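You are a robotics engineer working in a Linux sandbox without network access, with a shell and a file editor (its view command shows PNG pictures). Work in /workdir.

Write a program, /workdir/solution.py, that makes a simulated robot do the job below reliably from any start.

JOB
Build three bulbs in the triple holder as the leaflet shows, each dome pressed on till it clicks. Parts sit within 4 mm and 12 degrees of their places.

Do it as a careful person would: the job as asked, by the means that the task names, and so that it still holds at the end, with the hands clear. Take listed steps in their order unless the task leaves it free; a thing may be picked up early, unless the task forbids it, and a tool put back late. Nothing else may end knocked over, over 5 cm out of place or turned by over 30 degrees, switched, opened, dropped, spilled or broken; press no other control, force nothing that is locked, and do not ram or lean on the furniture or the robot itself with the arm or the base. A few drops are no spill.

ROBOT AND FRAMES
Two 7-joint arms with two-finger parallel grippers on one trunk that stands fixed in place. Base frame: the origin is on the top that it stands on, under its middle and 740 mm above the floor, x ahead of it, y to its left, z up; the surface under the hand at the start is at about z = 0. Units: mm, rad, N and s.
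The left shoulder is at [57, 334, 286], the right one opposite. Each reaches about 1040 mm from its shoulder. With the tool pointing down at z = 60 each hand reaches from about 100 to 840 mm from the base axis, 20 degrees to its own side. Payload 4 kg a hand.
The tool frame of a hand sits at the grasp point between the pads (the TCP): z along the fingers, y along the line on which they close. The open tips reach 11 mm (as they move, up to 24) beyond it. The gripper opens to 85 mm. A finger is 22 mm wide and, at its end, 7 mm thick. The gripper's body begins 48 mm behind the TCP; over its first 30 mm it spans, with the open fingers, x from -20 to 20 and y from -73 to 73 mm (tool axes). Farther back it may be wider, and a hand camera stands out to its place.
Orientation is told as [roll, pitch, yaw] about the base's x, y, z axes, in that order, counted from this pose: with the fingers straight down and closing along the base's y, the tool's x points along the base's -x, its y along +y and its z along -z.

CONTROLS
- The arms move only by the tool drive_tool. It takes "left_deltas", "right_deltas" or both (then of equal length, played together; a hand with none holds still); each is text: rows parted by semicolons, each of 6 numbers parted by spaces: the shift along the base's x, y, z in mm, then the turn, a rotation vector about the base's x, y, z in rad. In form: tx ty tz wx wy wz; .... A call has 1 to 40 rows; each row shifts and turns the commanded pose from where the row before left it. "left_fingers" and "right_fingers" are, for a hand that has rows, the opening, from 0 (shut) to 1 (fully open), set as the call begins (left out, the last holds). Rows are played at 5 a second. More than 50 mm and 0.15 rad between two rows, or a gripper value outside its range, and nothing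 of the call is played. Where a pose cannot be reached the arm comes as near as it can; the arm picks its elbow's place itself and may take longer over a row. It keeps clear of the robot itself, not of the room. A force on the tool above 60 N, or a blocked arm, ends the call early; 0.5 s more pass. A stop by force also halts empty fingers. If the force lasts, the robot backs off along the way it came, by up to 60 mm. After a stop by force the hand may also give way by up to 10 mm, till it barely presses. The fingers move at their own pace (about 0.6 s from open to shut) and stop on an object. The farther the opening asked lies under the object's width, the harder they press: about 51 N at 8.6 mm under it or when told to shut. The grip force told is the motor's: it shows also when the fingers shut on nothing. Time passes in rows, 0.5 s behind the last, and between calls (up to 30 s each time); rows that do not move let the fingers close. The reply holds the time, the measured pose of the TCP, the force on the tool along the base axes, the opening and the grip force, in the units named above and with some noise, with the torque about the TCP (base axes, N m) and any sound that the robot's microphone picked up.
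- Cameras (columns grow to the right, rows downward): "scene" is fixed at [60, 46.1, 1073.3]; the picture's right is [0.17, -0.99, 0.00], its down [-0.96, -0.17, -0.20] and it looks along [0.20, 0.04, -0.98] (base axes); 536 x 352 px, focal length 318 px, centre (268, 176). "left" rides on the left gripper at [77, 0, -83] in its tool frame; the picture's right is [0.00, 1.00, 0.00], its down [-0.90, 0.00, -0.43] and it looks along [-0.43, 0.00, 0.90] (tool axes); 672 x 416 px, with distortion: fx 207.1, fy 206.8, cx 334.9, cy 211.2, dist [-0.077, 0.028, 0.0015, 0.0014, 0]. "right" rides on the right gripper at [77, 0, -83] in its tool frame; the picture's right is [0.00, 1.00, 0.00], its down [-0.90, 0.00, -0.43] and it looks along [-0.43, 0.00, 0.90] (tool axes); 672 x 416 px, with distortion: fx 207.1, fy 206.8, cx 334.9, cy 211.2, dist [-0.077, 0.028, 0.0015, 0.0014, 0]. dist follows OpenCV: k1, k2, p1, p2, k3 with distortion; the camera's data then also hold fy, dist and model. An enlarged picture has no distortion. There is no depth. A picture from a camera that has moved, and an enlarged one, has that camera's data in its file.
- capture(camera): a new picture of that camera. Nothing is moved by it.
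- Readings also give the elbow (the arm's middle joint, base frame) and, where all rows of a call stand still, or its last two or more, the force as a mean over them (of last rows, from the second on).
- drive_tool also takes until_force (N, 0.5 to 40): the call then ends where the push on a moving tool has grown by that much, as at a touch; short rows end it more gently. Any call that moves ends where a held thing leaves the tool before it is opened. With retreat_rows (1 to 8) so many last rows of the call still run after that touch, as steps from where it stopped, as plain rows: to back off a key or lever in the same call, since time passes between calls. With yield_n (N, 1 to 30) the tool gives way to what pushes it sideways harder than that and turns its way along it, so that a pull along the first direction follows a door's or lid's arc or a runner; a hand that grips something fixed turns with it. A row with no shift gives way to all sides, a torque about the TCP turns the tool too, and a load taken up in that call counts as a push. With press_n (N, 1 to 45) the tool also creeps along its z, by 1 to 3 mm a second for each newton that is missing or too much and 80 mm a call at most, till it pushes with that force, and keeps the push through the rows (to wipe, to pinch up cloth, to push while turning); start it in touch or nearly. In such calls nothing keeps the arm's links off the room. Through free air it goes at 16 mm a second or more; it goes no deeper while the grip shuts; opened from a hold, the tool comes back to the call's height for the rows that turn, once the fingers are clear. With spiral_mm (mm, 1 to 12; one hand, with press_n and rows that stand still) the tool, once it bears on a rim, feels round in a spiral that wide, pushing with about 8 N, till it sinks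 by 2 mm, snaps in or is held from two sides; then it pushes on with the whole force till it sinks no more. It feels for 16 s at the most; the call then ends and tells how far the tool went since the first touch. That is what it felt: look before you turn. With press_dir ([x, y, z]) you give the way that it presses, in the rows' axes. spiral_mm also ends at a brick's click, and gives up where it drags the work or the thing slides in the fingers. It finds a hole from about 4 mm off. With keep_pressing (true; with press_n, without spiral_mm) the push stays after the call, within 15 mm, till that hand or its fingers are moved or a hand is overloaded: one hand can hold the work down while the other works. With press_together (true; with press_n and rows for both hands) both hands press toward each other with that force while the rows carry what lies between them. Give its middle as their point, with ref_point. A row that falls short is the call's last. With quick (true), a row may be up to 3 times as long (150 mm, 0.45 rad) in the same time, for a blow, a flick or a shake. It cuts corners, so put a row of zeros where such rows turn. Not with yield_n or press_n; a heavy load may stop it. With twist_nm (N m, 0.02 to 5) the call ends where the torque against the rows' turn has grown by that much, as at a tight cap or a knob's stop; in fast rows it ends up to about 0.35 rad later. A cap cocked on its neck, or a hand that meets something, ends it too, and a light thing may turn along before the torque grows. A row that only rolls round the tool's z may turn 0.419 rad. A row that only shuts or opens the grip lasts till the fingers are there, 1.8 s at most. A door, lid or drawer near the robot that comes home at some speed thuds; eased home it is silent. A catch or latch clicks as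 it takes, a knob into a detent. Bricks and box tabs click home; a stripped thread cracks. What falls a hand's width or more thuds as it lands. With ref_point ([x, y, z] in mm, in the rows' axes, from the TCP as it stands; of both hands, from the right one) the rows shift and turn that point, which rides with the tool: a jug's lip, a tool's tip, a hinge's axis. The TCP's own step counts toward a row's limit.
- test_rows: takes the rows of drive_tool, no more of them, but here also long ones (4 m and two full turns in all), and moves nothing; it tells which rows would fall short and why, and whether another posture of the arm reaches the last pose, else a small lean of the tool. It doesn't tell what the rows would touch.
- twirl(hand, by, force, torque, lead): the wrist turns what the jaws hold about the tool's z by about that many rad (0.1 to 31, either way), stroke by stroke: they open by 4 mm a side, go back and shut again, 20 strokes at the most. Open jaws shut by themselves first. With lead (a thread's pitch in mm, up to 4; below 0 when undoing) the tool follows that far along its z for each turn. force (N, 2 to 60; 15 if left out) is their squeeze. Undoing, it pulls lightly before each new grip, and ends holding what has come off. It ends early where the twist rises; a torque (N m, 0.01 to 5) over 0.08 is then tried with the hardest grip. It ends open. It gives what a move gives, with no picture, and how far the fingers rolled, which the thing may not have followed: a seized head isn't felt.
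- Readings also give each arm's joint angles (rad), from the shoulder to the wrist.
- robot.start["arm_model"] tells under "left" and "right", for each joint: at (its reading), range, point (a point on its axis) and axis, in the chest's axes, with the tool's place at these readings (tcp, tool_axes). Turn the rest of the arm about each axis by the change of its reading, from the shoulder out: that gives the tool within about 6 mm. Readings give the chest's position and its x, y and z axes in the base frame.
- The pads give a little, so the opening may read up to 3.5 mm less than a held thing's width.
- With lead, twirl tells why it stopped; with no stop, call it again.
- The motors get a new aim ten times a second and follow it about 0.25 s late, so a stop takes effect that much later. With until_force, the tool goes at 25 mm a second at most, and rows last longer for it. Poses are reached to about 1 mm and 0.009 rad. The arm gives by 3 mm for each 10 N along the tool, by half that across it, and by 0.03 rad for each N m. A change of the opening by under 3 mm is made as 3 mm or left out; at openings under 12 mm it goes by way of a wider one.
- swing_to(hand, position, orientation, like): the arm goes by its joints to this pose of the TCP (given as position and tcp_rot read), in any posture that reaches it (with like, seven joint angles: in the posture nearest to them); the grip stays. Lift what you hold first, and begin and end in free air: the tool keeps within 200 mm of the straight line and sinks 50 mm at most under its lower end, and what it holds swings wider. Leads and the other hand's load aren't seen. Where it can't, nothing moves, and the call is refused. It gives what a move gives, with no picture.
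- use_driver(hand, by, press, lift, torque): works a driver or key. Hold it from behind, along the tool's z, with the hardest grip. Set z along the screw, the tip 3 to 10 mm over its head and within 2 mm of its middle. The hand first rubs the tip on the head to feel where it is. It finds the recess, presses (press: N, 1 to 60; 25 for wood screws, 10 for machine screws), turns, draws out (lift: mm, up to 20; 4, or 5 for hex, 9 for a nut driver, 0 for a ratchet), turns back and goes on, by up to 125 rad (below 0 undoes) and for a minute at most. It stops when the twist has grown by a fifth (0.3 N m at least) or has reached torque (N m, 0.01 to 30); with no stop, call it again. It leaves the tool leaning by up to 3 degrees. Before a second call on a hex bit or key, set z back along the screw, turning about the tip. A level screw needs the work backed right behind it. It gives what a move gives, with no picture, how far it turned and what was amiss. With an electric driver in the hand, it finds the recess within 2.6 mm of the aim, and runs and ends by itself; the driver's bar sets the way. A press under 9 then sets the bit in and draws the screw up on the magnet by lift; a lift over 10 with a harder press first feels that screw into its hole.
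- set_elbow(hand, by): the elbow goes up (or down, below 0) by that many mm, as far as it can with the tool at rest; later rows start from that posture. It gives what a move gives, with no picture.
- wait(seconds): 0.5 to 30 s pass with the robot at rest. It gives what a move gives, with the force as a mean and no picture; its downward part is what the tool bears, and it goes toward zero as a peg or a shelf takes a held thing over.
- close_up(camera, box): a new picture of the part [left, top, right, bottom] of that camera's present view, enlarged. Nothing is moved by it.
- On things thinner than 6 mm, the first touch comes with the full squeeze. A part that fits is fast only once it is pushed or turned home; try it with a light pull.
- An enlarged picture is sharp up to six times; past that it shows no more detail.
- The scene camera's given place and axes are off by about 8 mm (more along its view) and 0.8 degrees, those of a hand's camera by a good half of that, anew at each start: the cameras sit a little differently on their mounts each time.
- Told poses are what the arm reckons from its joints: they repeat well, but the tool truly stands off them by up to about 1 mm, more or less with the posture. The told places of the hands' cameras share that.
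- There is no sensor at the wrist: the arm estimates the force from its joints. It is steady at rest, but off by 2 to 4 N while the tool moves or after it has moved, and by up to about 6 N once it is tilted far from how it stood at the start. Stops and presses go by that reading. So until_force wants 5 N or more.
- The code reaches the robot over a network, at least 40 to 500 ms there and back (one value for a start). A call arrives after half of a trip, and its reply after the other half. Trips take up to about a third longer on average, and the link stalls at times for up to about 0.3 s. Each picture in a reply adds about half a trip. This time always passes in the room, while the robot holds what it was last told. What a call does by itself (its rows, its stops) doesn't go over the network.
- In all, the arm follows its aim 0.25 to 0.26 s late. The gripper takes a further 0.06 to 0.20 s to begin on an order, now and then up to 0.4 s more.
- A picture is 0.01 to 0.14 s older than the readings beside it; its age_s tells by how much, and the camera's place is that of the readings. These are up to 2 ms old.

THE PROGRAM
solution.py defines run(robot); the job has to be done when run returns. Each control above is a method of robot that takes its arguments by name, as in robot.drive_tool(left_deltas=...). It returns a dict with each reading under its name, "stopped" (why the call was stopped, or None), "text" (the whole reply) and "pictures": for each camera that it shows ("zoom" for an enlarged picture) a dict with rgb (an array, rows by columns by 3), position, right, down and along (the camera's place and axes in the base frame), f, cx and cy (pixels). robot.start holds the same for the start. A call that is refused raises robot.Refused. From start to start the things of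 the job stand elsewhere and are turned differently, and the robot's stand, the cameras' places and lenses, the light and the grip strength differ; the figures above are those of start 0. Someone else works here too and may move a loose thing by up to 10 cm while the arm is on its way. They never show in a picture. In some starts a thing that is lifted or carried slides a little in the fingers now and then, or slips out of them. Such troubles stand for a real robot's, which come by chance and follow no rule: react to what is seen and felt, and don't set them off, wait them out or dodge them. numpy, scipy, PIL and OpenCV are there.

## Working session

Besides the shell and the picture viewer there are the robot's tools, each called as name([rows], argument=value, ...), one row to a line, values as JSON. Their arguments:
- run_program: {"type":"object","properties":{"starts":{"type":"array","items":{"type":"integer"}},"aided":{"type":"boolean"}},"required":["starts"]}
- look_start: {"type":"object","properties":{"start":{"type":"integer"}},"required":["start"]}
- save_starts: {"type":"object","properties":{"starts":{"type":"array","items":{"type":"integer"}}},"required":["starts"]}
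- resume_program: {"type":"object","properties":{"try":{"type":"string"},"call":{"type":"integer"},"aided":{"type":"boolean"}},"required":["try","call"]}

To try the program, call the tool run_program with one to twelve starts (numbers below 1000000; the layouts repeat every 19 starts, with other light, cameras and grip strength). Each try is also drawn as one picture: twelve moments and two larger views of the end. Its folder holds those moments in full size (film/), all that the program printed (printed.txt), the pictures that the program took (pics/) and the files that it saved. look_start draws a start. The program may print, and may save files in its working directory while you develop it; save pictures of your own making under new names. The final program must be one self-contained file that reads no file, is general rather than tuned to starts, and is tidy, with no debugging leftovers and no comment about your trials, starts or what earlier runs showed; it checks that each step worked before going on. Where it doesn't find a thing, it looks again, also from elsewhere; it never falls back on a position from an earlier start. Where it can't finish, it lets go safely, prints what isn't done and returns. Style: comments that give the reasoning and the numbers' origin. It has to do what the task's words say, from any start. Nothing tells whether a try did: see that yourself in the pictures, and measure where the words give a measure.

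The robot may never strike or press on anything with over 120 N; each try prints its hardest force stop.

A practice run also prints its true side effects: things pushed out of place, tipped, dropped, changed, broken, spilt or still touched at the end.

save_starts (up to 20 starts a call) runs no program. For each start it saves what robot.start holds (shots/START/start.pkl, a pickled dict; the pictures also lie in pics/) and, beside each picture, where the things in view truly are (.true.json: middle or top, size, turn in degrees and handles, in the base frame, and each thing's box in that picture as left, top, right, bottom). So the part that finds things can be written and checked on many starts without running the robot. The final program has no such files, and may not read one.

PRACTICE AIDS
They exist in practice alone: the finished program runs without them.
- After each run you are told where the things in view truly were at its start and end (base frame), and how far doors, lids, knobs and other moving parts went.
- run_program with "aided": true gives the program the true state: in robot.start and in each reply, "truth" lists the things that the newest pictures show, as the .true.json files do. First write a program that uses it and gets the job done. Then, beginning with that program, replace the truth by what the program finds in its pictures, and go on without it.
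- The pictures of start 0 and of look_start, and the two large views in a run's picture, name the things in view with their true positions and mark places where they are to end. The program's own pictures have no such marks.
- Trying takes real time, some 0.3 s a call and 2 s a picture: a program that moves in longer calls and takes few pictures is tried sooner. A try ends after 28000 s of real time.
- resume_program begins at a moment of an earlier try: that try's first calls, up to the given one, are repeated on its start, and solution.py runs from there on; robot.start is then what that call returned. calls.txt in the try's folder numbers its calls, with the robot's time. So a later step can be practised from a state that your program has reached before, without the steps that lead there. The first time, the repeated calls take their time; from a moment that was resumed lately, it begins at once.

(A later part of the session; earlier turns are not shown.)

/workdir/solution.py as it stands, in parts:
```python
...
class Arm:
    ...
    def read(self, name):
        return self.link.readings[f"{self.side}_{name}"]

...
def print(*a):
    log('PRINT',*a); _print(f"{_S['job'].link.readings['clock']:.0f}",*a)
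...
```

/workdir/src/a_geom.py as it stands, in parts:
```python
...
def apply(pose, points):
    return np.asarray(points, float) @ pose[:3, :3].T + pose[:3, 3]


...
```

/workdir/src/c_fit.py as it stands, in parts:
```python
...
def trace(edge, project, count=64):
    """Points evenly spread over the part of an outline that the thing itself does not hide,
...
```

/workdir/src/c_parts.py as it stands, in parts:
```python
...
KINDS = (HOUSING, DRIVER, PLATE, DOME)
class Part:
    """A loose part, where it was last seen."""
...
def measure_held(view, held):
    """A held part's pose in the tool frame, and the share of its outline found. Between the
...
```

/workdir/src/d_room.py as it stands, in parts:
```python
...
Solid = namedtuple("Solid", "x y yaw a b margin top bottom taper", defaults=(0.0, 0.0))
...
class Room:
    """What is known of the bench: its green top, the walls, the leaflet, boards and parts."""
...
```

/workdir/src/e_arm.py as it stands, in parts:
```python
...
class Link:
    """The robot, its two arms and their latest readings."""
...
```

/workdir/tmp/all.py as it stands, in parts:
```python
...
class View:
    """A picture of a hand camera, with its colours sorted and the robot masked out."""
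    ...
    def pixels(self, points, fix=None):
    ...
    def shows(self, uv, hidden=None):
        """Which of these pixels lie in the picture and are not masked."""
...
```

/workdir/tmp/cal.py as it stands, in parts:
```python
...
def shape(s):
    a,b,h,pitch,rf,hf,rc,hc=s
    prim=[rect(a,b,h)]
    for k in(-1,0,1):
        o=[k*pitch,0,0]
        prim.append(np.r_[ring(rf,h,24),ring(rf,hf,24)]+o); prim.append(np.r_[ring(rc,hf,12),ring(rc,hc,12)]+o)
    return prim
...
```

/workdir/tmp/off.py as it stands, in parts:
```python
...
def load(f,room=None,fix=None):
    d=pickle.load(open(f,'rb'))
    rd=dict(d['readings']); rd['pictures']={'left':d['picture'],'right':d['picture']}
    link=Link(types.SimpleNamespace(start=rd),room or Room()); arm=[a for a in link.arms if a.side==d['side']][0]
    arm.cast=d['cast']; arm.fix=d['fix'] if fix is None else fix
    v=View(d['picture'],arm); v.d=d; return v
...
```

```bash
            raise Trouble("the seat does not show")
        return shift(*x) @ pose

    def insert(self, arm, socket):
        """Carry the held part to a socket, measure both, lower it into its seat and let go."""
        held, kind = arm.held, arm.held.kind
        for seat, above, beside in self.seatings(arm, held, socket):
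            legs = arm.route_to(beside, then=[(beside, above, False), (above, seat, False)])
            if legs is not None:
                break
        else:
            raise Trouble("no way to the socket")
        arm.follow(legs)
        rim = self.room.socket_solids()[socket].top
        around = apply(self.socket_pose(socket), ring(32, rim - 10))
        for _ in range(3):
            yaw = bearing((seat @ held.pose)[:2, 0])
            view = arm.close_up(np.vstack([around, apply(arm.pose, held.points)]))
            pose, share = measure_held(view, held)
            if share < 0.3:
                raise Trouble(f"the {kind.name} does not show in the hand")
            held.pose = pose
            axis = self.find_seat(view, arm, socket, view.robot | view.cover([apply(view.tool, held.points)], 3))
            seat = shift(*axis[:2, 3], kind.seat) @ turn(z=yaw) @ np.linalg.inv(held.pose)
            above = shift(z=above[2, 3] - seat[2, 3]) @ seat
            arm.move(above, within=2)
            if self.lower(arm, seat, rim):
                break
            arm.move(shift(z=above[2, 3] - arm.pose[2, 3]) @ arm.pose, step=10)
            arm.move(beside)
        else:
            raise Trouble(f"the {kind.name} does not go in")
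        # Between a housing's walls the fingers have room to open only a little.
        arm.set_gap(kind.width + {DRIVER: 3.5, PLATE: 8}.get(kind, SPARE))
        arm.held = None
        self.room.built[socket] = kind.top
        arm.move(shift(z=max(above[2, 3] - arm.pose[2, 3], 35)) @ arm.pose, step=8)
        if kind is DOME:
            self.press(arm, axis, heading_of(seat))
        self.filled[socket] += 1
        arm.move(shift(z=arm.pose[2, 3] - beside[2, 3]) @ beside)
        self.check(arm.close_up(around), kind, axis)

    def lower(self, arm, seat, rim):
        """Lower the held part from over the rim; tell whether it came down as far as it should."""
        kind = arm.held.kind
        arm.move(shift(z=rim + 4 - kind.seat) @ seat, step=8, within=0.3)
        if kind is DRIVER:
            return not arm.feel(seat, 7) or arm.pose[2, 3] < seat[2, 3] + 3
        arm.feel(shift(z=-6) @ seat, 10 if kind is HOUSING else 7, step=2)
        return arm.pose[2, 3] < seat[2, 3] + {HOUSING: 4, PLATE: 2, DOME: 4}[kind]

    def press(self, arm, axis, heading):
        """Press a dome on with the shut fingers, harder each time, till it clicks."""
        crown = tool_pose(apply(axis, [0, 0, DOME.top + tip_reach(0)]), heading)
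        arm.set_gap(0)
        arm.move(shift(z=5) @ crown, step=8, within=0.5)
        arm.feel(shift(z=-10) @ crown, 6, step=1.5)
        for force in (20, 30, 38, 45):
            if any("snap" in sound for sound in self.link.sounds):
                break
            arm.drive([arm.pose] * 7, press_n=force)
        clicked = any("snap" in sound for sound in self.link.sounds)
        self.link.sounds.clear()
        arm.back_off(25)
        if not clicked:
            raise Trouble("a dome did not click")

    def check(self, view, kind, axis):
        pass

    # -- the whole --

    def recover(self):
        """After a trouble: put down what is held, and look at where the trouble was."""
        for arm in self.arms:
            if arm.parked:
                continue
            place = np.r_[arm.pose[:2, 3], 0]
            if arm.pose[2, 3] < 150:
                arm.back_off(HOVER)
            if arm.held:
                self.set_down(arm)
            arm = self.face(place, 300)
            self.room.note_parts([arm.capture()])
            return

    def install(self, kind):
        """Put a part of this kind into every socket."""
        troubles = 0
        while self.open_sockets(kind):
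            part = None
            try:
                part, socket = self.next_pair(kind)
                part.failures += 1
                part = self.inspect(part)
                arm, socket = self.fetch(part, socket)
                if socket is None:
                    self.set_down(arm)
                else:
                    self.insert(arm, socket)
            except Trouble as trouble:
                troubles += 1
                if troubles > TRIES:
                    raise
                print(f"Trying again: {trouble}.")
                self.recover()


def run(robot):
    job = Job(robot)
    try:
        job.get_ready()
        job.survey()
        for kind in KINDS:
            job.install(kind)
        print("All three bulbs are built.")
    except Trouble as trouble:
        print(f"Stopped: {trouble}.")
    for arm in job.arms:
        arm.park()
EOF
python - <<'EOF'
p='/workdir/src/d_room.py'; s=open(p).read()
s=s.replace('''        if score < 0.7:
            raise Trouble("the leaflet was not found")
        self.leaflet = Solid(x, y, yaw, width, depth, 5, height + 5, 0, depth / (height + 5))
''','''        if score > 0.7:
            self.leaflet = Solid(x, y, yaw, width, depth, 5, height + 5, 0, depth / (height + 5))
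        return self.leaflet is not None
''')
s=s.replace('''            elif size is HOLDER:
                raise Trouble("the holder was not found")
''','''            elif size is HOLDER:
                return False
        return True
''')
s=s.replace('''    def best_rectangle(''','''    def is_bare(self, point, radius):
        near = np.hypot(*(self.GRID - point[:2]).T).T < radius
        return self.green[near].all()

    def best_rectangle(''')
s=s.replace('''    def solids(self, without''','''    def parts_of(self, kind):
        """The loose parts of a kind, the surest first."""
        return [part for part in self.parts if part.kind is kind]

    def solids(self, without''')
open(p,'w').write(s)
EOF
cat > dev/dbg.py <<'EOF'


# ======== dev hooks ========
import pickle,time,functools,traceback
np.set_printoptions(precision=2,suppress=True,linewidth=200)
_S=dict(n=0,job=None,depth=0,t0=time.time())
def log(*a):
    j=_S['job']; t=j.link.readings['clock'] if j else 0
    open("log.txt","a").write(f"{t:7.1f} "+"  "*_S['depth']+" ".join(map(str,a))+"\n")
_print=print
def print(*a):
    log('PRINT',*a); _print(f"{_S['job'].link.readings['clock']:.0f}",*a)
def _d(x):
    if isinstance(x,Part): return f"<{x.kind.name} {x.middle.round(1)} yaw {np.degrees(bearing(x.pose[:2,0])):.0f} zz {x.pose[2,2]:.2f} s{x.score:.2f} t{x.trust:.2f} o{int(x.oriented)}>"
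    if isinstance(x,Kind): return x.name
    if isinstance(x,Arm): return x.side
    if isinstance(x,View): return f"V{getattr(x,'n','?')}"
    if isinstance(x,np.ndarray):
        if x.shape==(4,4): return f"P{x[:3,3].round(2)}h{np.degrees(bearing(x[:2,0])):.1f}z{x[:3,2].round(3).tolist()}"
        return str(x.round(3).tolist()) if x.size<12 else f'arr{x.shape}'
    if isinstance(x,(list,tuple)): return '('+', '.join(_d(y) for y in x[:14])+')'
    if isinstance(x,(float,np.floating)): return f'{x:.2f}'
    if callable(x): return 'fn'
    return str(x)
def _wrap(f,name,skip=0,after=None):
    @functools.wraps(f)
    def g(*a,**k):
        log(name,*[_d(x) for x in a[skip:]]); _S['depth']+=1; t=time.process_time()
        try:
            r=f(*a,**k)
            if r is not None or after: log('->',_d(r),after(*a) if after else '',f'cpu{time.process_time()-t:.1f}')
            return r
        except Trouble as e:
            log('!!',e); raise
        finally: _S['depth']-=1
    return g
for _n in 'calibrate search inspect next_pair fetch take set_down find_seat insert lower press check recover face'.split():
    if hasattr(Job,_n): setattr(Job,_n,_wrap(getattr(Job,_n),_n,1,{'calibrate':lambda j,a:f'{a.fix[:3]} {np.degrees(a.fix[3:])} {_d(a.holder)}'}.get(_n)))
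measure_held=_wrap(measure_held,'measure_held'); turn_to_pocket=_wrap(turn_to_pocket,'pocket')
Room.note_parts=_wrap(Room.note_parts,'note_parts',1,lambda r,v:'\n'+'\n'.join(' '*20+_d(p) for p in r.parts if len(v)>1 or not getattr(p,'_seen',0) and not setattr(p,'_seen',1)))
_vi=View.__init__
def _vinit(self,picture,arm):
    _vi(self,picture,arm); self.n=_S['n']; _S['n']+=1
    pic={k:v for k,v in picture.items() if k!='rgb'}; pic['png']=cv2.imencode('.png',picture['rgb'][...,::-1])[1]
    r=arm.room
    pickle.dump(dict(picture=pic,side=arm.side,readings={k:v for k,v in arm.link.readings.items() if k not in('pictures','truth')},fix=arm.fix,cast=arm.cast,
        held=arm.held and (arm.held.kind.name,arm.held.pose),holder=arm.holder,
        room=dict(outline=r.outline,leaflet=r.leaflet and tuple(r.leaflet),boards=[tuple(b) for b in r.boards],holder=r.holder,built=list(r.built),parts=[(p.kind.name,p.pose) for p in r.parts])),open(f'v{self.n:03d}.pkl','wb'))
    log(f'V{self.n}',arm.side,'f',round(picture['f']))
View.__init__=_vinit
_call=Link.call
def _lcall(self,control,**k):
    r=_call(self,control,**k); _S['calls']=_S.get('calls',0)+1
    side=k.get('hand') or ('left' if 'left_deltas' in k else 'right')
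    log('.',control[:5],side[0],len(k.get(side+'_deltas','').split(';')),{a.replace(side+'_',''):round(b,2) for a,b in k.items() if isinstance(b,(int,float))} or '',r[side+'_position'],'F',r[side+'_ft_force'],'g',r[side+'_finger_gap'],'q3',r[side+'_joint angles'][2],r['stopped'] or '',r.get('heard') or '','REACH' if 'out of reach' in r['text'] else '')
    return r
Link.call=_lcall
_test=Arm.test
def _atest(self,legs):
    ok=_test(self,legs)
    if not ok: log('test failed',self.side,_d(legs[-1][1]))
    return ok
Arm.test=_atest
_ji=Job.__init__
def _jinit(self,robot):
    _ji(self,robot); _S['job']=self
Job.__init__=_jinit
_run=run
def run(robot):
    try: _run(robot)
    except Exception:
        log(traceback.format_exc()); raise
    finally: _print('filled',_S['job'].filled,'views',_S['n'],'calls',_S.get('calls'),'cpu',round(time.process_time()),'wall',round(time.time()-_S['t0']))
EOF
cat > build.sh <<'EOF'
#!/bin/bash
# dev build: ./build.sh [extra dev files]; final build: ./build.sh final
cd /workdir
if [ "$1" = final ]; then cat src/[a-z]_*.py > solution.py; else cat src/[a-z]_*.py dev/dbg.py "$@" > solution.py; fi
python -c "import ast;ast.parse(open('solution.py').read())" && python -m pyflakes solution.py 2>/dev/null | head
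EOF
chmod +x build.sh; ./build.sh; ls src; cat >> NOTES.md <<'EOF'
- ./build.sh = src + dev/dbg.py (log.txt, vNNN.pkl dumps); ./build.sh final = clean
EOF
```

```text
a_geom.py
b_view.py
c_fit.py
c_parts.py
d_room.py
e_arm.py
f_job.py
```

```bash
cd /workdir; ./build.sh; wc -l solution.py src/*.py; python -c "
exec(open('solution.py').read())
print('ok')" 2>&1 | tail -3; rm -f log.txt
```

```text
  1697 solution.py
   130 src/a_geom.py
   117 src/b_view.py
   129 src/c_fit.py
   276 src/c_parts.py
   216 src/d_room.py
   326 src/e_arm.py
   430 src/f_job.py
  3321 total
    ~~~~~^^^^^^
  File "<string>", line 1636, in print
AttributeError: 'NoneType' object has no attribute 'link'
```

run_program(starts=[0])

```text
start 0: the program crashed; ended at 403 s after 268 calls; force stops 0; side effects: none; picture: runs/015_start0/film.png
truly, at the start (base frame, mm): bulb housing middle [440.0, 64.0, 35.0], turned 79.0 degrees; lamp driver middle [440.0, -289.0, 19.0], turned -134.0 degrees; diode plate middle [450.0, -43.0, 8.0], turned -94.0 degrees; bulb housing middle [138.0, 12.0, 35.0], turned -98.0 degrees; lamp driver middle [467.0, -334.0, 19.0], turned -51.0 degrees; diode plate middle [367.0, -245.0, 8.0], turned -12.0 degrees; bulb housing middle [521.0, 177.0, 35.0], turned -133.0 degrees; diode plate middle [438.0, -236.0, 8.0], turned 152.0 degrees; bulb dome middle [406.0, -130.0, 16.0], turned 134.0 degrees; bulb dome middle [428.0, 140.0, 16.0], turned -179.0 degrees; bulb dome middle [439.0, 335.0, 16.0], turned 93.0 degrees; leaflet middle [601.0, -101.0, 133.0], turned -91.0 degrees; housing board middle [260.0, 220.0, 11.0], turned -90.0 degrees; driver board block middle [250.0, -350.0, 9.0], turned -90.0 degrees
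truly, at the end (base frame, mm): bulb housing middle [300.0, -75.0, 59.0], turned 90.0 degrees; lamp driver middle [300.0, -164.0, 69.0], turned -90.0 degrees; diode plate middle [450.0, -43.0, 8.0], turned -94.0 degrees; bulb housing middle [300.0, -165.0, 59.0], turned -90.0 degrees; lamp driver middle [467.0, -334.0, 19.0], turned -51.0 degrees; diode plate middle [367.0, -245.0, 8.0], turned -12.0 degrees; bulb housing middle [300.0, 15.0, 59.0], turned -90.0 degrees; lamp driver middle [185.0, -191.0, 19.0], turned 170.0 degrees; diode plate middle [438.0, -236.0, 8.0], turned 152.0 degrees; bulb dome middle [406.0, -130.0, 16.0], turned 134.0 degrees; bulb dome middle [428.0, 140.0, 16.0], turned -179.0 degrees; bulb dome middle [439.0, 335.0, 16.0], turned 93.0 degrees; driver board block middle [250.0, -350.0, 9.0], turned -90.0 degrees
273 Trying again: a driver has moved.
279 Trying again: no way to take a driver.
304 Trying again: a driver has moved.
319 Trying again: a driver has moved.
335 Trying again: a driver is not where it was.
362 Trying again: a driver is not where it was.
389 Trying again: a driver is not where it was.
402 Trying again: no free way for the right arm.
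402 Stopped: no free way for the right arm.
filled [2, 1, 1] views 54 calls 157 cpu 23 wall 352
Traceback (most recent call last):
  File "solution.py", line 1694, in run
    try: _run(robot)
         ~~~~^^^^^^^
  File "solution.py", line 1624, in run
    arm.park()
    ~~~~~~~~^^
  File "solution.py", line 1149, in park
    self.go(pose)
    ~~~~~~~^^^^^^
  File "solution.py", line 1123, in go
    raise Trouble(f"no free way for the {self.side} arm")
<run_path>.Trouble: no free way for the right arm
```

```bash
cd /workdir; grep -v "^ *[0-9.]* *\. drive" runs/015_start0/log.txt | cut -c1-220 | head -230
```

```text
    0.0 V0 left f 207
    0.0 V1 right f 207
   14.7 . swing l 1  [359.4, 249.6, 409.5] F [-1.0, 0.1, 0.1] g 85.2 q3 -0.618   
   23.7 . swing r 1  [359.2, -249.8, 410.0] F [-1.2, 0.2, -0.3] g 85.2 q3 -0.623   
   23.7 face [430.0, -480.0, 0.0] 420.00 (right)
   29.7   -> right  cpu0.1
   29.7 V2 right f 207
   29.7 face [200.0, -560.0, 0.0] 420.00 (right)
   32.7   -> right  cpu0.0
   32.7 V3 right f 207
   32.7 face [430.0, -180.0, 0.0] 420.00 (right)
   37.0   -> right  cpu0.1
   37.0 V4 right f 207
   37.0 face [190.0, -130.0, 0.0] 420.00 (right)
   39.5   -> right  cpu0.0
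   39.5 V5 right f 207
   39.5 face [190.0, 130.0, 0.0] 420.00 (left)
   48.8   -> left  cpu0.1
   48.8 V6 left f 207
   48.8 face [430.0, 130.0, 0.0] 420.00 (left)
   52.0   -> left  cpu0.0
   52.0 V7 left f 207
   52.0 face [330.0, 430.0, 0.0] 420.00 (left)
   55.4   -> left  cpu0.1
   55.4 V8 left f 207
   55.4 calibrate left
   55.4   face [301.571, 13.986, 18.0] 215.00 (left) 2 fn
   62.3     -> left  cpu0.1
   62.3   V9 left f 196
   62.3   face [300.0, -76.0, 18.0] 330 (left) 1 fn
   64.3     -> left  cpu0.1
   64.3   V10 left f 337
   64.3   face [298.429, -165.986, 18.0] 215.00 (left) 0 fn
   69.6     -> left  cpu0.1
   69.6   V11 left f 196
   69.6   face [300.0, -76.0, 18.0] 215.00 (left) 1 fn
   71.2     -> left  cpu0.1
   71.2   V12 left f 283
   71.2   -> None [-5.6  -0.56 -1.48] [ 0.12  0.49 -0.45] P[299.77 -75.59   0.  ]h89.7z[0.0, 0.0, 1.0] cpu1.0
   71.2 calibrate right
   71.2   face [301.571, 13.986, 18.0] 215.00 (right) 2 fn
   84.6     -> right  cpu0.1
   84.6   V13 right f 285
   84.6   face [300.0, -76.0, 18.0] 330 (right) 1 fn
   88.9     -> right  cpu0.1
   88.9   V14 right f 445
   88.9   face [298.429, -165.986, 18.0] 215.00 (right) 0 fn
   92.6     -> right  cpu0.1
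   92.6   V15 right f 286
   92.6   face [300.0, -76.0, 18.0] 215.00 (right) 1 fn
   99.7     -> right  cpu0.1
   99.7   V16 right f 196
   99.7   -> None [ 0.2  -2.66 -3.96] [ 0.2   0.02 -0.25] P[299.16 -75.16   0.  ]h90.0z[0.0, 0.0, 1.0] cpu1.1
   99.7 note_parts (V0, V1, V2, V3, V4, V5, V6, V7, V8)
   99.7   -> None 
                    <housing [521.7 176.5  58. ] yaw 0 zz 1.00 s0.85 t0.67 o0>
                    <housing [439.7  63.1  58. ] yaw -0 zz 1.00 s0.80 t0.62 o0>
                    <dome [438.1 333.2  11. ] yaw 0 zz 1.00 s0.89 t0.61 o1>
                    <housing [137.1  10.8  58. ] yaw 0 zz 1.00 s0.83 t0.59 o0>
                    <diode plate [448.2 -44.6   1. ] yaw -0 zz 1.00 s0.90 t0.57 o1>
                    <dome [427.3 138.4  11. ] yaw -0 zz 1.00 s0.79 t0.53 o1>
                    <driver [298.6 255.2  31. ] yaw 0 zz 1.00 s0.60 t0.47 o1>
                    <dome [ 403.5 -130.9   11. ] yaw 0 zz 1.00 s0.89 t0.46 o1>
                    <diode plate [ 365.7 -245.9    1. ] yaw 0 zz 1.00 s0.74 t0.46 o1>
                    <driver [ 437.5 -286.9   31. ] yaw 0 zz 1.00 s0.60 t0.46 o1>
                    <driver [298.4 183.   31. ] yaw 0 zz 1.00 s0.60 t0.45 o1>
                    <driver [298.2 132.6  31. ] yaw 0 zz 1.00 s0.60 t0.42 o1>
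                    <driver [ 466.1 -333.    31. ] yaw 0 zz 1.00 s0.60 t0.42 o1>
                    <diode plate [ 435.6 -238.8    1. ] yaw 0 zz 1.00 s0.93 t0.38 o1>
                    <driver [300.3 161.6  31. ] yaw 0 zz 1.00 s0.60 t0.38 o1>
                    <driver [301.5 232.1  31. ] yaw 0 zz 1.00 s0.60 t0.37 o1>
                    <driver [ 185.3 -195.5   31. ] yaw 0 zz 1.00 s0.60 t0.21 o1> cpu2.4
   99.7 next_pair housing
   99.7   -> (<housing [439.7  63.1  58. ] yaw -0 zz 1.00 s0.80 t0.62 o0>, 1)  cpu0.0
   99.7 inspect <housing [439.7  63.1  58. ] yaw -0 zz 1.00 s0.80 t0.62 o0>
   99.7   face [439.673, 63.076, 58.0] 215.00
  115.3     -> left  cpu0.1
  115.3   V17 left f 431
  115.3   note_parts (V17)
  115.3     -> None 
                    <housing [440.6  63.6  58. ] yaw -0 zz 1.00 s0.93 t1.61 o0>
                    <diode plate [449.2 -44.7   1. ] yaw 0 zz 1.00 s0.99 t1.26 o1>
                    <dome [428.6 139.4  11. ] yaw 0 zz 1.00 s0.71 t0.90 o1>
                    <housing [521.7 176.5  58. ] yaw 0 zz 1.00 s0.85 t0.60 o0>
                    <dome [438.1 333.2  11. ] yaw 0 zz 1.00 s0.89 t0.54 o1>
                    <housing [137.1  10.8  58. ] yaw 0 zz 1.00 s0.83 t0.53 o0>
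                    <driver [298.6 255.2  31. ] yaw 0 zz 1.00 s0.60 t0.42 o1>
                    <dome [ 403.5 -130.9   11. ] yaw 0 zz 1.00 s0.89 t0.42 o1>
                    <diode plate [ 365.7 -245.9    1. ] yaw 0 zz 1.00 s0.74 t0.42 o1>
                    <driver [ 437.5 -286.9   31. ] yaw 0 zz 1.00 s0.60 t0.41 o1>
                    <driver [298.4 183.   31. ] yaw 0 zz 1.00 s0.60 t0.41 o1>
                    <driver [298.2 132.6  31. ] yaw 0 zz 1.00 s0.60 t0.38 o1>
                    <driver [ 466.1 -333.    31. ] yaw 0 zz 1.00 s0.60 t0.38 o1>
                    <diode plate [ 435.6 -238.8    1. ] yaw 0 zz 1.00 s0.93 t0.35 o1>
                    <driver [300.3 161.6  31. ] yaw 0 zz 1.00 s0.60 t0.34 o1>
                    <driver [301.5 232.1  31. ] yaw 0 zz 1.00 s0.60 t0.33 o1>
                    <driver [ 185.3 -195.5   31. ] yaw 0 zz 1.00 s0.60 t0.19 o1> cpu0.2
  115.3   pocket V17 P[440.61  63.59   0.  ]h-0.0z[0.0, 0.0, 1.0]
  115.3     -> P[440.61  63.59   0.  ]h78.8z[0.0, 0.0, 1.0]  cpu0.0
  115.3   -> <housing [440.6  63.6  58. ] yaw 79 zz 1.00 s0.93 t1.61 o1>  cpu0.4
  115.3 fetch <housing [440.6  63.6  58. ] yaw 79 zz 1.00 s0.93 t1.61 o1> 1
  119.4   take left <housing [440.6  63.6  58. ] yaw 79 zz 1.00 s0.93 t1.61 o1> 5.56 0.00
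  119.4     V18 left f 845
  128.9   -> (left, 1)  cpu0.3
  128.9 insert left 1
  132.8   V19 left f 349
  132.8   measure_held V19 <housing [-0.7  0.  11. ] yaw -120 zz -1.00 s1.00 t0.00 o0>
  132.8     -> (P[-3.43 -0.58 69.42]h-120.1z[0.029, -0.0, -1.0], 0.96)  cpu0.0
  132.8   find_seat V19 left 1 arr(416, 672)
  132.8     -> P[300.11 -75.09   0.  ]h89.7z[0.0, 0.0, 1.0]  cpu0.0
  134.3   lower left P[301.01 -76.29  93.49]h-30.4z[0.025, -0.015, -1.0] 44.00
  141.8     -> True  cpu0.0
  146.1   V20 left f 798
  146.1   check V20 housing P[300.11 -75.09   0.  ]h89.7z[0.0, 0.0, 1.0]
  146.1 next_pair housing
  146.1   -> (<housing [137.1  10.8  58. ] yaw 0 zz 1.00 s0.83 t0.53 o0>, 0)  cpu0.0
  146.1 inspect <housing [137.1  10.8  58. ] yaw 0 zz 1.00 s0.83 t0.53 o0>
  146.1   face [137.076, 10.821, 58.0] 215.00
  148.9     -> left  cpu0.1
  148.9   V21 left f 429
  148.9   note_parts (V21)
  148.9     -> None 
                    <housing [138.4  11.3  58. ] yaw 0 zz 1.00 s0.93 t1.62 o0> cpu0.0
  148.9   pocket V21 P[138.38  11.3    0.  ]h0.0z[0.0, 0.0, 1.0]
  148.9     -> P[138.38  11.3    0.  ]h81.6z[0.0, 0.0, 1.0]  cpu0.0
  148.9   -> <housing [138.4  11.3  58. ] yaw 82 zz 1.00 s0.93 t1.62 o1>  cpu0.3
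  148.9 fetch <housing [138.4  11.3  58. ] yaw 82 zz 1.00 s0.93 t1.62 o1> 0
  154.0   take left <housing [138.4  11.3  58. ] yaw 82 zz 1.00 s0.93 t1.62 o1> 5.61 0.00
  154.0     V22 left f 837
  164.1   -> (left, 0)  cpu0.3
  164.1 insert left 0
  166.2   V23 left f 346
  166.2   measure_held V23 <housing [ 0.  -0.   9.8] yaw -120 zz -1.00 s1.00 t0.00 o0>
  166.2     -> (P[-2.13 -0.63 68.22]h-120.1z[0.021, 0.003, -1.0], 0.96)  cpu0.0
  166.2   find_seat V23 left 0 arr(416, 672)
  166.2     -> P[ 300.09 -165.28    0.  ]h89.7z[0.0, 0.0, 1.0]  cpu0.0
  167.6   lower left P[ 300.45 -165.99   92.25]h-30.5z[0.017, -0.013, -1.0] 44.00
  175.0     -> True  cpu0.0
  179.0   V24 left f 788
  179.0   check V24 housing P[ 300.09 -165.28    0.  ]h89.7z[0.0, 0.0, 1.0]
  179.0 next_pair housing
  179.0   -> (<housing [521.7 176.5  58. ] yaw 0 zz 1.00 s0.85 t0.54 o0>, 2)  cpu0.0
  179.0 inspect <housing [521.7 176.5  58. ] yaw 0 zz 1.00 s0.85 t0.54 o0>
  179.0   face [521.702, 176.501, 58.0] 215.00
  182.3     -> left  cpu0.1
  182.3   V25 left f 429
  182.3   note_parts (V25)
  182.3     -> None 
                    <housing [521.2 177.   58. ] yaw 0 zz 1.00 s0.93 t1.61 o0> cpu0.2
  182.3   pocket V25 P[521.18 177.02   0.  ]h0.0z[0.0, 0.0, 1.0]
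  182.3     -> P[521.18 177.02   0.  ]h46.4z[0.0, 0.0, 1.0]  cpu0.1
  182.3   -> <housing [521.2 177.   58. ] yaw 46 zz 1.00 s0.93 t1.61 o1>  cpu0.4
  182.3 fetch <housing [521.2 177.   58. ] yaw 46 zz 1.00 s0.93 t1.61 o1> 2
  188.7   take left <housing [521.2 177.   58. ] yaw 46 zz 1.00 s0.93 t1.61 o1> 4.48 0.00
  188.7     V26 left f 845
  197.4   -> (left, 2)  cpu0.3
  197.4 insert left 2
  199.8   V27 left f 349
  199.8   measure_held V27 <housing [-0.1 -0.  10.2] yaw -150 zz -1.00 s1.00 t0.00 o0>
  199.8     -> (P[-2.   -1.14 69.14]h-149.6z[0.023, 0.004, -1.0], 0.98)  cpu0.0
  199.8   find_seat V27 left 2 arr(416, 672)
  199.8     -> P[299.88  14.56   0.  ]h89.7z[0.0, 0.0, 1.0]  cpu0.0
  201.2   lower left P[299.33  13.8   93.17]h-59.9z[0.008, -0.022, -1.0] 44.00
  206.8     -> False  cpu0.0
  209.1   V28 left f 346
  209.1   measure_held V28 <housing [-0.6 -0.9 11.2] yaw -150 zz -1.00 s1.00 t0.00 o0>
  209.1     -> (P[-3.12 -1.16 68.95]h-149.6z[0.038, 0.004, -0.999], 0.98)  cpu0.0
  209.1   find_seat V28 left 2 arr(416, 672)
  209.1     -> P[300.36  14.77   0.  ]h89.7z[0.0, 0.0, 1.0]  cpu0.0
  210.4   lower left P[299.85  13.9   93.02]h-59.9z[0.016, -0.035, -0.999] 44.00
  217.6     -> True  cpu0.0
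  221.6   V29 left f 781
  221.6   check V29 housing P[300.36  14.77   0.  ]h89.7z[0.0, 0.0, 1.0]
  221.6 next_pair driver
  221.6   -> (<driver [ 437.5 -286.9   31. ] yaw 0 zz 1.00 s0.60 t0.34 o1>, 0)  cpu0.0
  221.6 inspect <driver [ 437.5 -286.9   31. ] yaw 0 zz 1.00 s0.60 t0.34 o1>
  221.6   face [437.466, -286.888, 31.0] 215.00
  230.1     -> right  cpu0.1
  230.1   V30 right f 492
  230.1   note_parts (V30)
  230.1     -> None 
                    <diode plate [ 437.4 -235.8    1. ] yaw 0 zz 1.00 s0.71 t1.06 o1>
                    <driver [ 465.5 -334.5   31. ] yaw -48 zz 1.00 s0.61 t0.99 o1>
                    <driver [ 439.5 -289.    31. ] yaw 45 zz 1.00 s0.36 t0.61 o1> cpu0.3
  230.1   -> <driver [ 439.5 -289.    31. ] yaw 45 zz 1.00 s0.36 t0.61 o1>  cpu0.5
  230.1 fetch <driver [ 439.5 -289.    31. ] yaw 45 zz 1.00 s0.36 t0.61 o1> 0
  234.5   take right <driver [ 439.5 -289.    31. ] yaw 45 zz 1.00 s0.36 t0.61 o1> 0.78 0.00
  234.5     V31 right f 1220
  243.9   -> (right, 0)  cpu0.1
  243.9 insert right 0
  246.1   V32 right f 427
  246.1   measure_held V32 <driver [ 0.1  0.  23.2] yaw -0 zz -1.00 s1.00 t0.00 o1>
  246.1     -> (P[-2.31 -0.17 58.72]h-0.2z[0.001, -0.005, -1.0], 0.62)  cpu0.3
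  246.1   find_seat V32 right 0 arr(416, 672)
  246.1     -> P[ 299.18 -165.39    0.  ]h90.0z[0.0, 0.0, 1.0]  cpu0.0
  247.6   lower right P[ 299.66 -163.12  115.72]h89.7z[-0.005, 0.001, -1.0] 94.50
  254.3     -> True  cpu0.0
  258.8   V33 right f 740
  258.8   check V33 driver P[ 299.18 -165.39    0.  ]h90.0z[0.0, 0.0, 1.0]
  258.8 next_pair driver
  258.8   -> (<driver [298.6 255.2  31. ] yaw 0 zz 1.00 s0.60 t0.31 o1>, 2)  cpu0.0
  258.8 inspect <driver [298.6 255.2  31. ] yaw 0 zz 1.00 s0.60 t0.31 o1>
  258.8   face [298.632, 255.21, 31.0] 215.00
  268.0     -> left  cpu0.2
  268.0   V34 left f 492
  268.0   note_parts (V34)
  268.0     -> None 
 cpu0.0
  268.0   -> <driver [301.5 232.1  31. ] yaw 0 zz 1.00 s0.60 t0.22 o1>  cpu0.2
  268.0 fetch <driver [301.5 232.1  31. ] yaw 0 zz 1.00 s0.60 t0.22 o1> 2
  272.9   take left <driver [301.5 232.1  31. ] yaw 0 zz 1.00 s0.60 t0.22 o1> 0.00 0.00
  272.9     V35 left f 1233
  272.9     !! a driver has moved
  272.9   !! a driver has moved
  272.9 PRINT Trying again: a driver has moved.
  272.9 recover
  274.7   face [301.4, 232.8, 0.0] 300
  276.5     -> left  cpu0.1
  276.5   V36 left f 207
  276.5   note_parts (V36)
  276.5     -> None 
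 cpu0.1
  276.5 next_pair driver
  276.5   -> (<driver [298.4 183.   31. ] yaw 0 zz 1.00 s0.60 t0.24 o1>, 2)  cpu0.0
  276.5 inspect <driver [298.4 183.   31. ] yaw 0 zz 1.00 s0.60 t0.24 o1>
  276.5   face [298.41, 182.986, 31.0] 215.00
  278.9     -> left  cpu0.1
  278.9   V37 left f 492
  278.9   note_parts (V37)
  278.9     -> None 
```

```bash
cd /workdir; cat >> tmp/off.py <<'EOF'
KN={k.name:k for k in KINDS}
def V(run,n):
    """view n of a job run (run = prefix like '015' or '016_start3')"""
    R=glob.glob(f'/workdir/runs/{run}*')[0] if '_' not in run else f'/workdir/runs/{run}'
    d=pickle.load(open(f'{R}/v{n:03d}.pkl','rb')); d['picture']['rgb']=cv2.imdecode(d['picture'].pop('png'),1)[...,::-1].copy()
    room=Room(); r=d['room']; room.outline=r['outline']; room.leaflet=r['leaflet'] and Solid(*r['leaflet']); room.boards=[Solid(*b) for b in r['boards']]
    room.holder=r['holder']; room.built=r['built']; room.parts=[Part(KN[k],p) for k,p in r['parts']]
    rd=dict(d['readings']); rd['pictures']={'left':d['picture'],'right':d['picture']}
    link=Link(types.SimpleNamespace(start=rd),room); arm=[a for a in link.arms if a.side==d['side']][0]
    arm.cast=d['cast']; arm.fix=d['fix']; arm.holder=d['holder']
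    if d['held']: arm.held=Part(KN[d['held'][0]],d['held'][1])
    v=View(d['picture'],arm); v.d=d; v.room=room; v.n=n; return v
def tile(ims,cols,out='/workdir/tmp/m.png',sc=1):
    ims=[cv2.resize(i,None,fx=sc,fy=sc,interpolation=cv2.INTER_AREA) for i in ims]
    H=max(i.shape[0] for i in ims); W=max(i.shape[1] for i in ims); M=np.zeros(((len(ims)+cols-1)//cols*H,cols*W,3),np.uint8)
    for k,i in enumerate(ims): M[k//cols*H:k//cols*H+i.shape[0],k%cols*W:k%cols*W+i.shape[1]]=i
    cv2.imwrite(out,M)
def bgr(v):
    im=v.picture['rgb'][...,::-1].copy(); cv2.putText(im,str(getattr(v,'n','')),(3,20),0,0.7,(0,255,255),2); return im
def marks(v,edges,pose,im,sc=1,col=(255,0,255)):
    for e in edges:
        pr=lambda p:v.pixels(apply(pose,p)); P,N=trace(e,pr,128)
        for uv,s in zip(pr(P),v.shows(pr(P))):
            if s: cv2.circle(im,tuple(np.round(((uv+.5)*sc-.5)*16).astype(int).tolist()),10,col,-1,cv2.LINE_AA,4)
    return im
EOF
cat > tmp/show.py <<'EOF'
exec(open('/workdir/tmp/off.py').read())
run=sys.argv[1]; ns=[int(a) for a in sys.argv[2:]]
cols=1 if len(ns)==1 else 2 if len(ns)<=4 else 3 if len(ns)<=9 else 4
tile([bgr(V(run,n)) for n in ns],cols,sc=min(1,1600/672/cols))
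EOF
cat > tmp/a.py <<'EOF'
exec(open('/workdir/tmp/off.py').read())
ims=[]
for n in (19,32):
    v=V('015',n); h=v.arm.held; p,s=measure_held(v,h)
    im=cv2.resize(bgr(v),None,fx=3,fy=3,interpolation=cv2.INTER_CUBIC)
    marks(v,h.kind.marks,v.tool@h.pose,im,3,(0,255,255)); marks(v,h.kind.marks,v.tool@p,im,3)
    cs,_=cv2.findContours(cv2.resize(v.robot.astype(np.uint8),None,fx=3,fy=3,interpolation=0),cv2.RETR_LIST,1); cv2.drawContours(im,cs,-1,(255,0,0),1)
    ims.append(im[:,600:1420])
tile(ims,2)
EOF
python tmp/a.py; sed -n '/ 199.8 /,/ 221.6 /p' runs/015_start0/log.txt | cut -c1-170
```

```text
  199.8   . drive l 8  [273.1, 61.7, 126.1] F [-1.6, -0.7, 2.0] g 53.6 q3 -2.227   
  199.8   V27 left f 349
  199.8   measure_held V27 <housing [-0.1 -0.  10.2] yaw -150 zz -1.00 s1.00 t0.00 o0>
  199.8     -> (P[-2.   -1.14 69.14]h-149.6z[0.023, 0.004, -1.0], 0.98)  cpu0.0
  199.8   find_seat V27 left 2 arr(416, 672)
  199.8     -> P[299.88  14.56   0.  ]h89.7z[0.0, 0.0, 1.0]  cpu0.0
  201.2   . drive l 2  [299.6, 14.5, 125.4] F [-0.8, -0.7, 0.8] g 53.6 q3 -2.26   
  201.2   lower left P[299.33  13.8   93.17]h-59.9z[0.008, -0.022, -1.0] 44.00
  202.2     . drive l 2  [299.8, 13.6, 118.0] F [-0.3, -1.1, 0.1] g 53.6 q3 -2.269   
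  203.0     . drive l 1  [298.6, 13.5, 116.6] F [-0.9, -0.2, 0.3] g 53.6 q3 -2.272   
  203.9     . drive l 1  [299.6, 13.8, 117.7] F [-1.0, -0.8, -0.2] g 53.6 q3 -2.271   
  204.7     . drive l 1  [299.7, 13.4, 117.0] F [-1.6, -1.8, 0.1] g 53.6 q3 -2.269   
  206.8     . drive l 15 {'until_force': 10} [299.6, 14.9, 108.3] F [-1.4, -1.1, 0.4] g 53.6 q3 -2.279 stopped in row 7 (left hand): the force on the tool changed by as m
  206.8     -> False  cpu0.0
  207.9   . drive l 2  [299.6, 13.7, 126.1] F [0.7, -1.0, 0.5] g 53.6 q3 -2.246   
  209.1   . drive l 2  [272.3, 62.3, 126.4] F [-0.6, 0.1, -0.7] g 53.6 q3 -2.187   
  209.1   V28 left f 346
  209.1   measure_held V28 <housing [-0.6 -0.9 11.2] yaw -150 zz -1.00 s1.00 t0.00 o0>
  209.1     -> (P[-3.12 -1.16 68.95]h-149.6z[0.038, 0.004, -0.999], 0.98)  cpu0.0
  209.1   find_seat V28 left 2 arr(416, 672)
  209.1     -> P[300.36  14.77   0.  ]h89.7z[0.0, 0.0, 1.0]  cpu0.0
  210.4   . drive l 2  [300.2, 12.8, 125.6] F [-1.7, 0.0, 0.3] g 53.6 q3 -2.255   
  210.4   lower left P[299.85  13.9   93.02]h-59.9z[0.016, -0.035, -0.999] 44.00
  211.4     . drive l 2  [299.7, 15.5, 117.4] F [-0.7, -0.5, 1.8] g 53.6 q3 -2.264   
  212.2     . drive l 1  [299.8, 13.0, 117.5] F [-0.1, -0.8, 1.6] g 53.6 q3 -2.262   
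  213.1     . drive l 1  [300.0, 13.9, 117.3] F [-0.3, -0.7, 1.4] g 53.6 q3 -2.262   
  213.9     . drive l 1  [299.9, 13.7, 117.0] F [-0.5, -0.7, 1.3] g 53.6 q3 -2.262   
  217.6     . drive l 15 {'until_force': 10} [300.4, 14.2, 92.3] F [-0.6, -1.5, 1.3] g 53.6 q3 -2.304 stopped in row 15 (left hand): the force on the tool changed by as m
  217.6     -> True  cpu0.0
  219.0   . drive l 3 {'fingers': 0.79} [299.2, 14.1, 92.3] F [-0.6, -1.4, 1.1] g 67.2 q3 -2.304   
  220.6   . drive l 5  [299.6, 14.1, 127.1] F [-0.4, 0.1, -0.5] g 67.2 q3 -2.231   
  221.6   . drive l 2  [272.3, 62.3, 127.5] F [-1.4, 0.8, 0.7] g 67.2 q3 -2.176   
```

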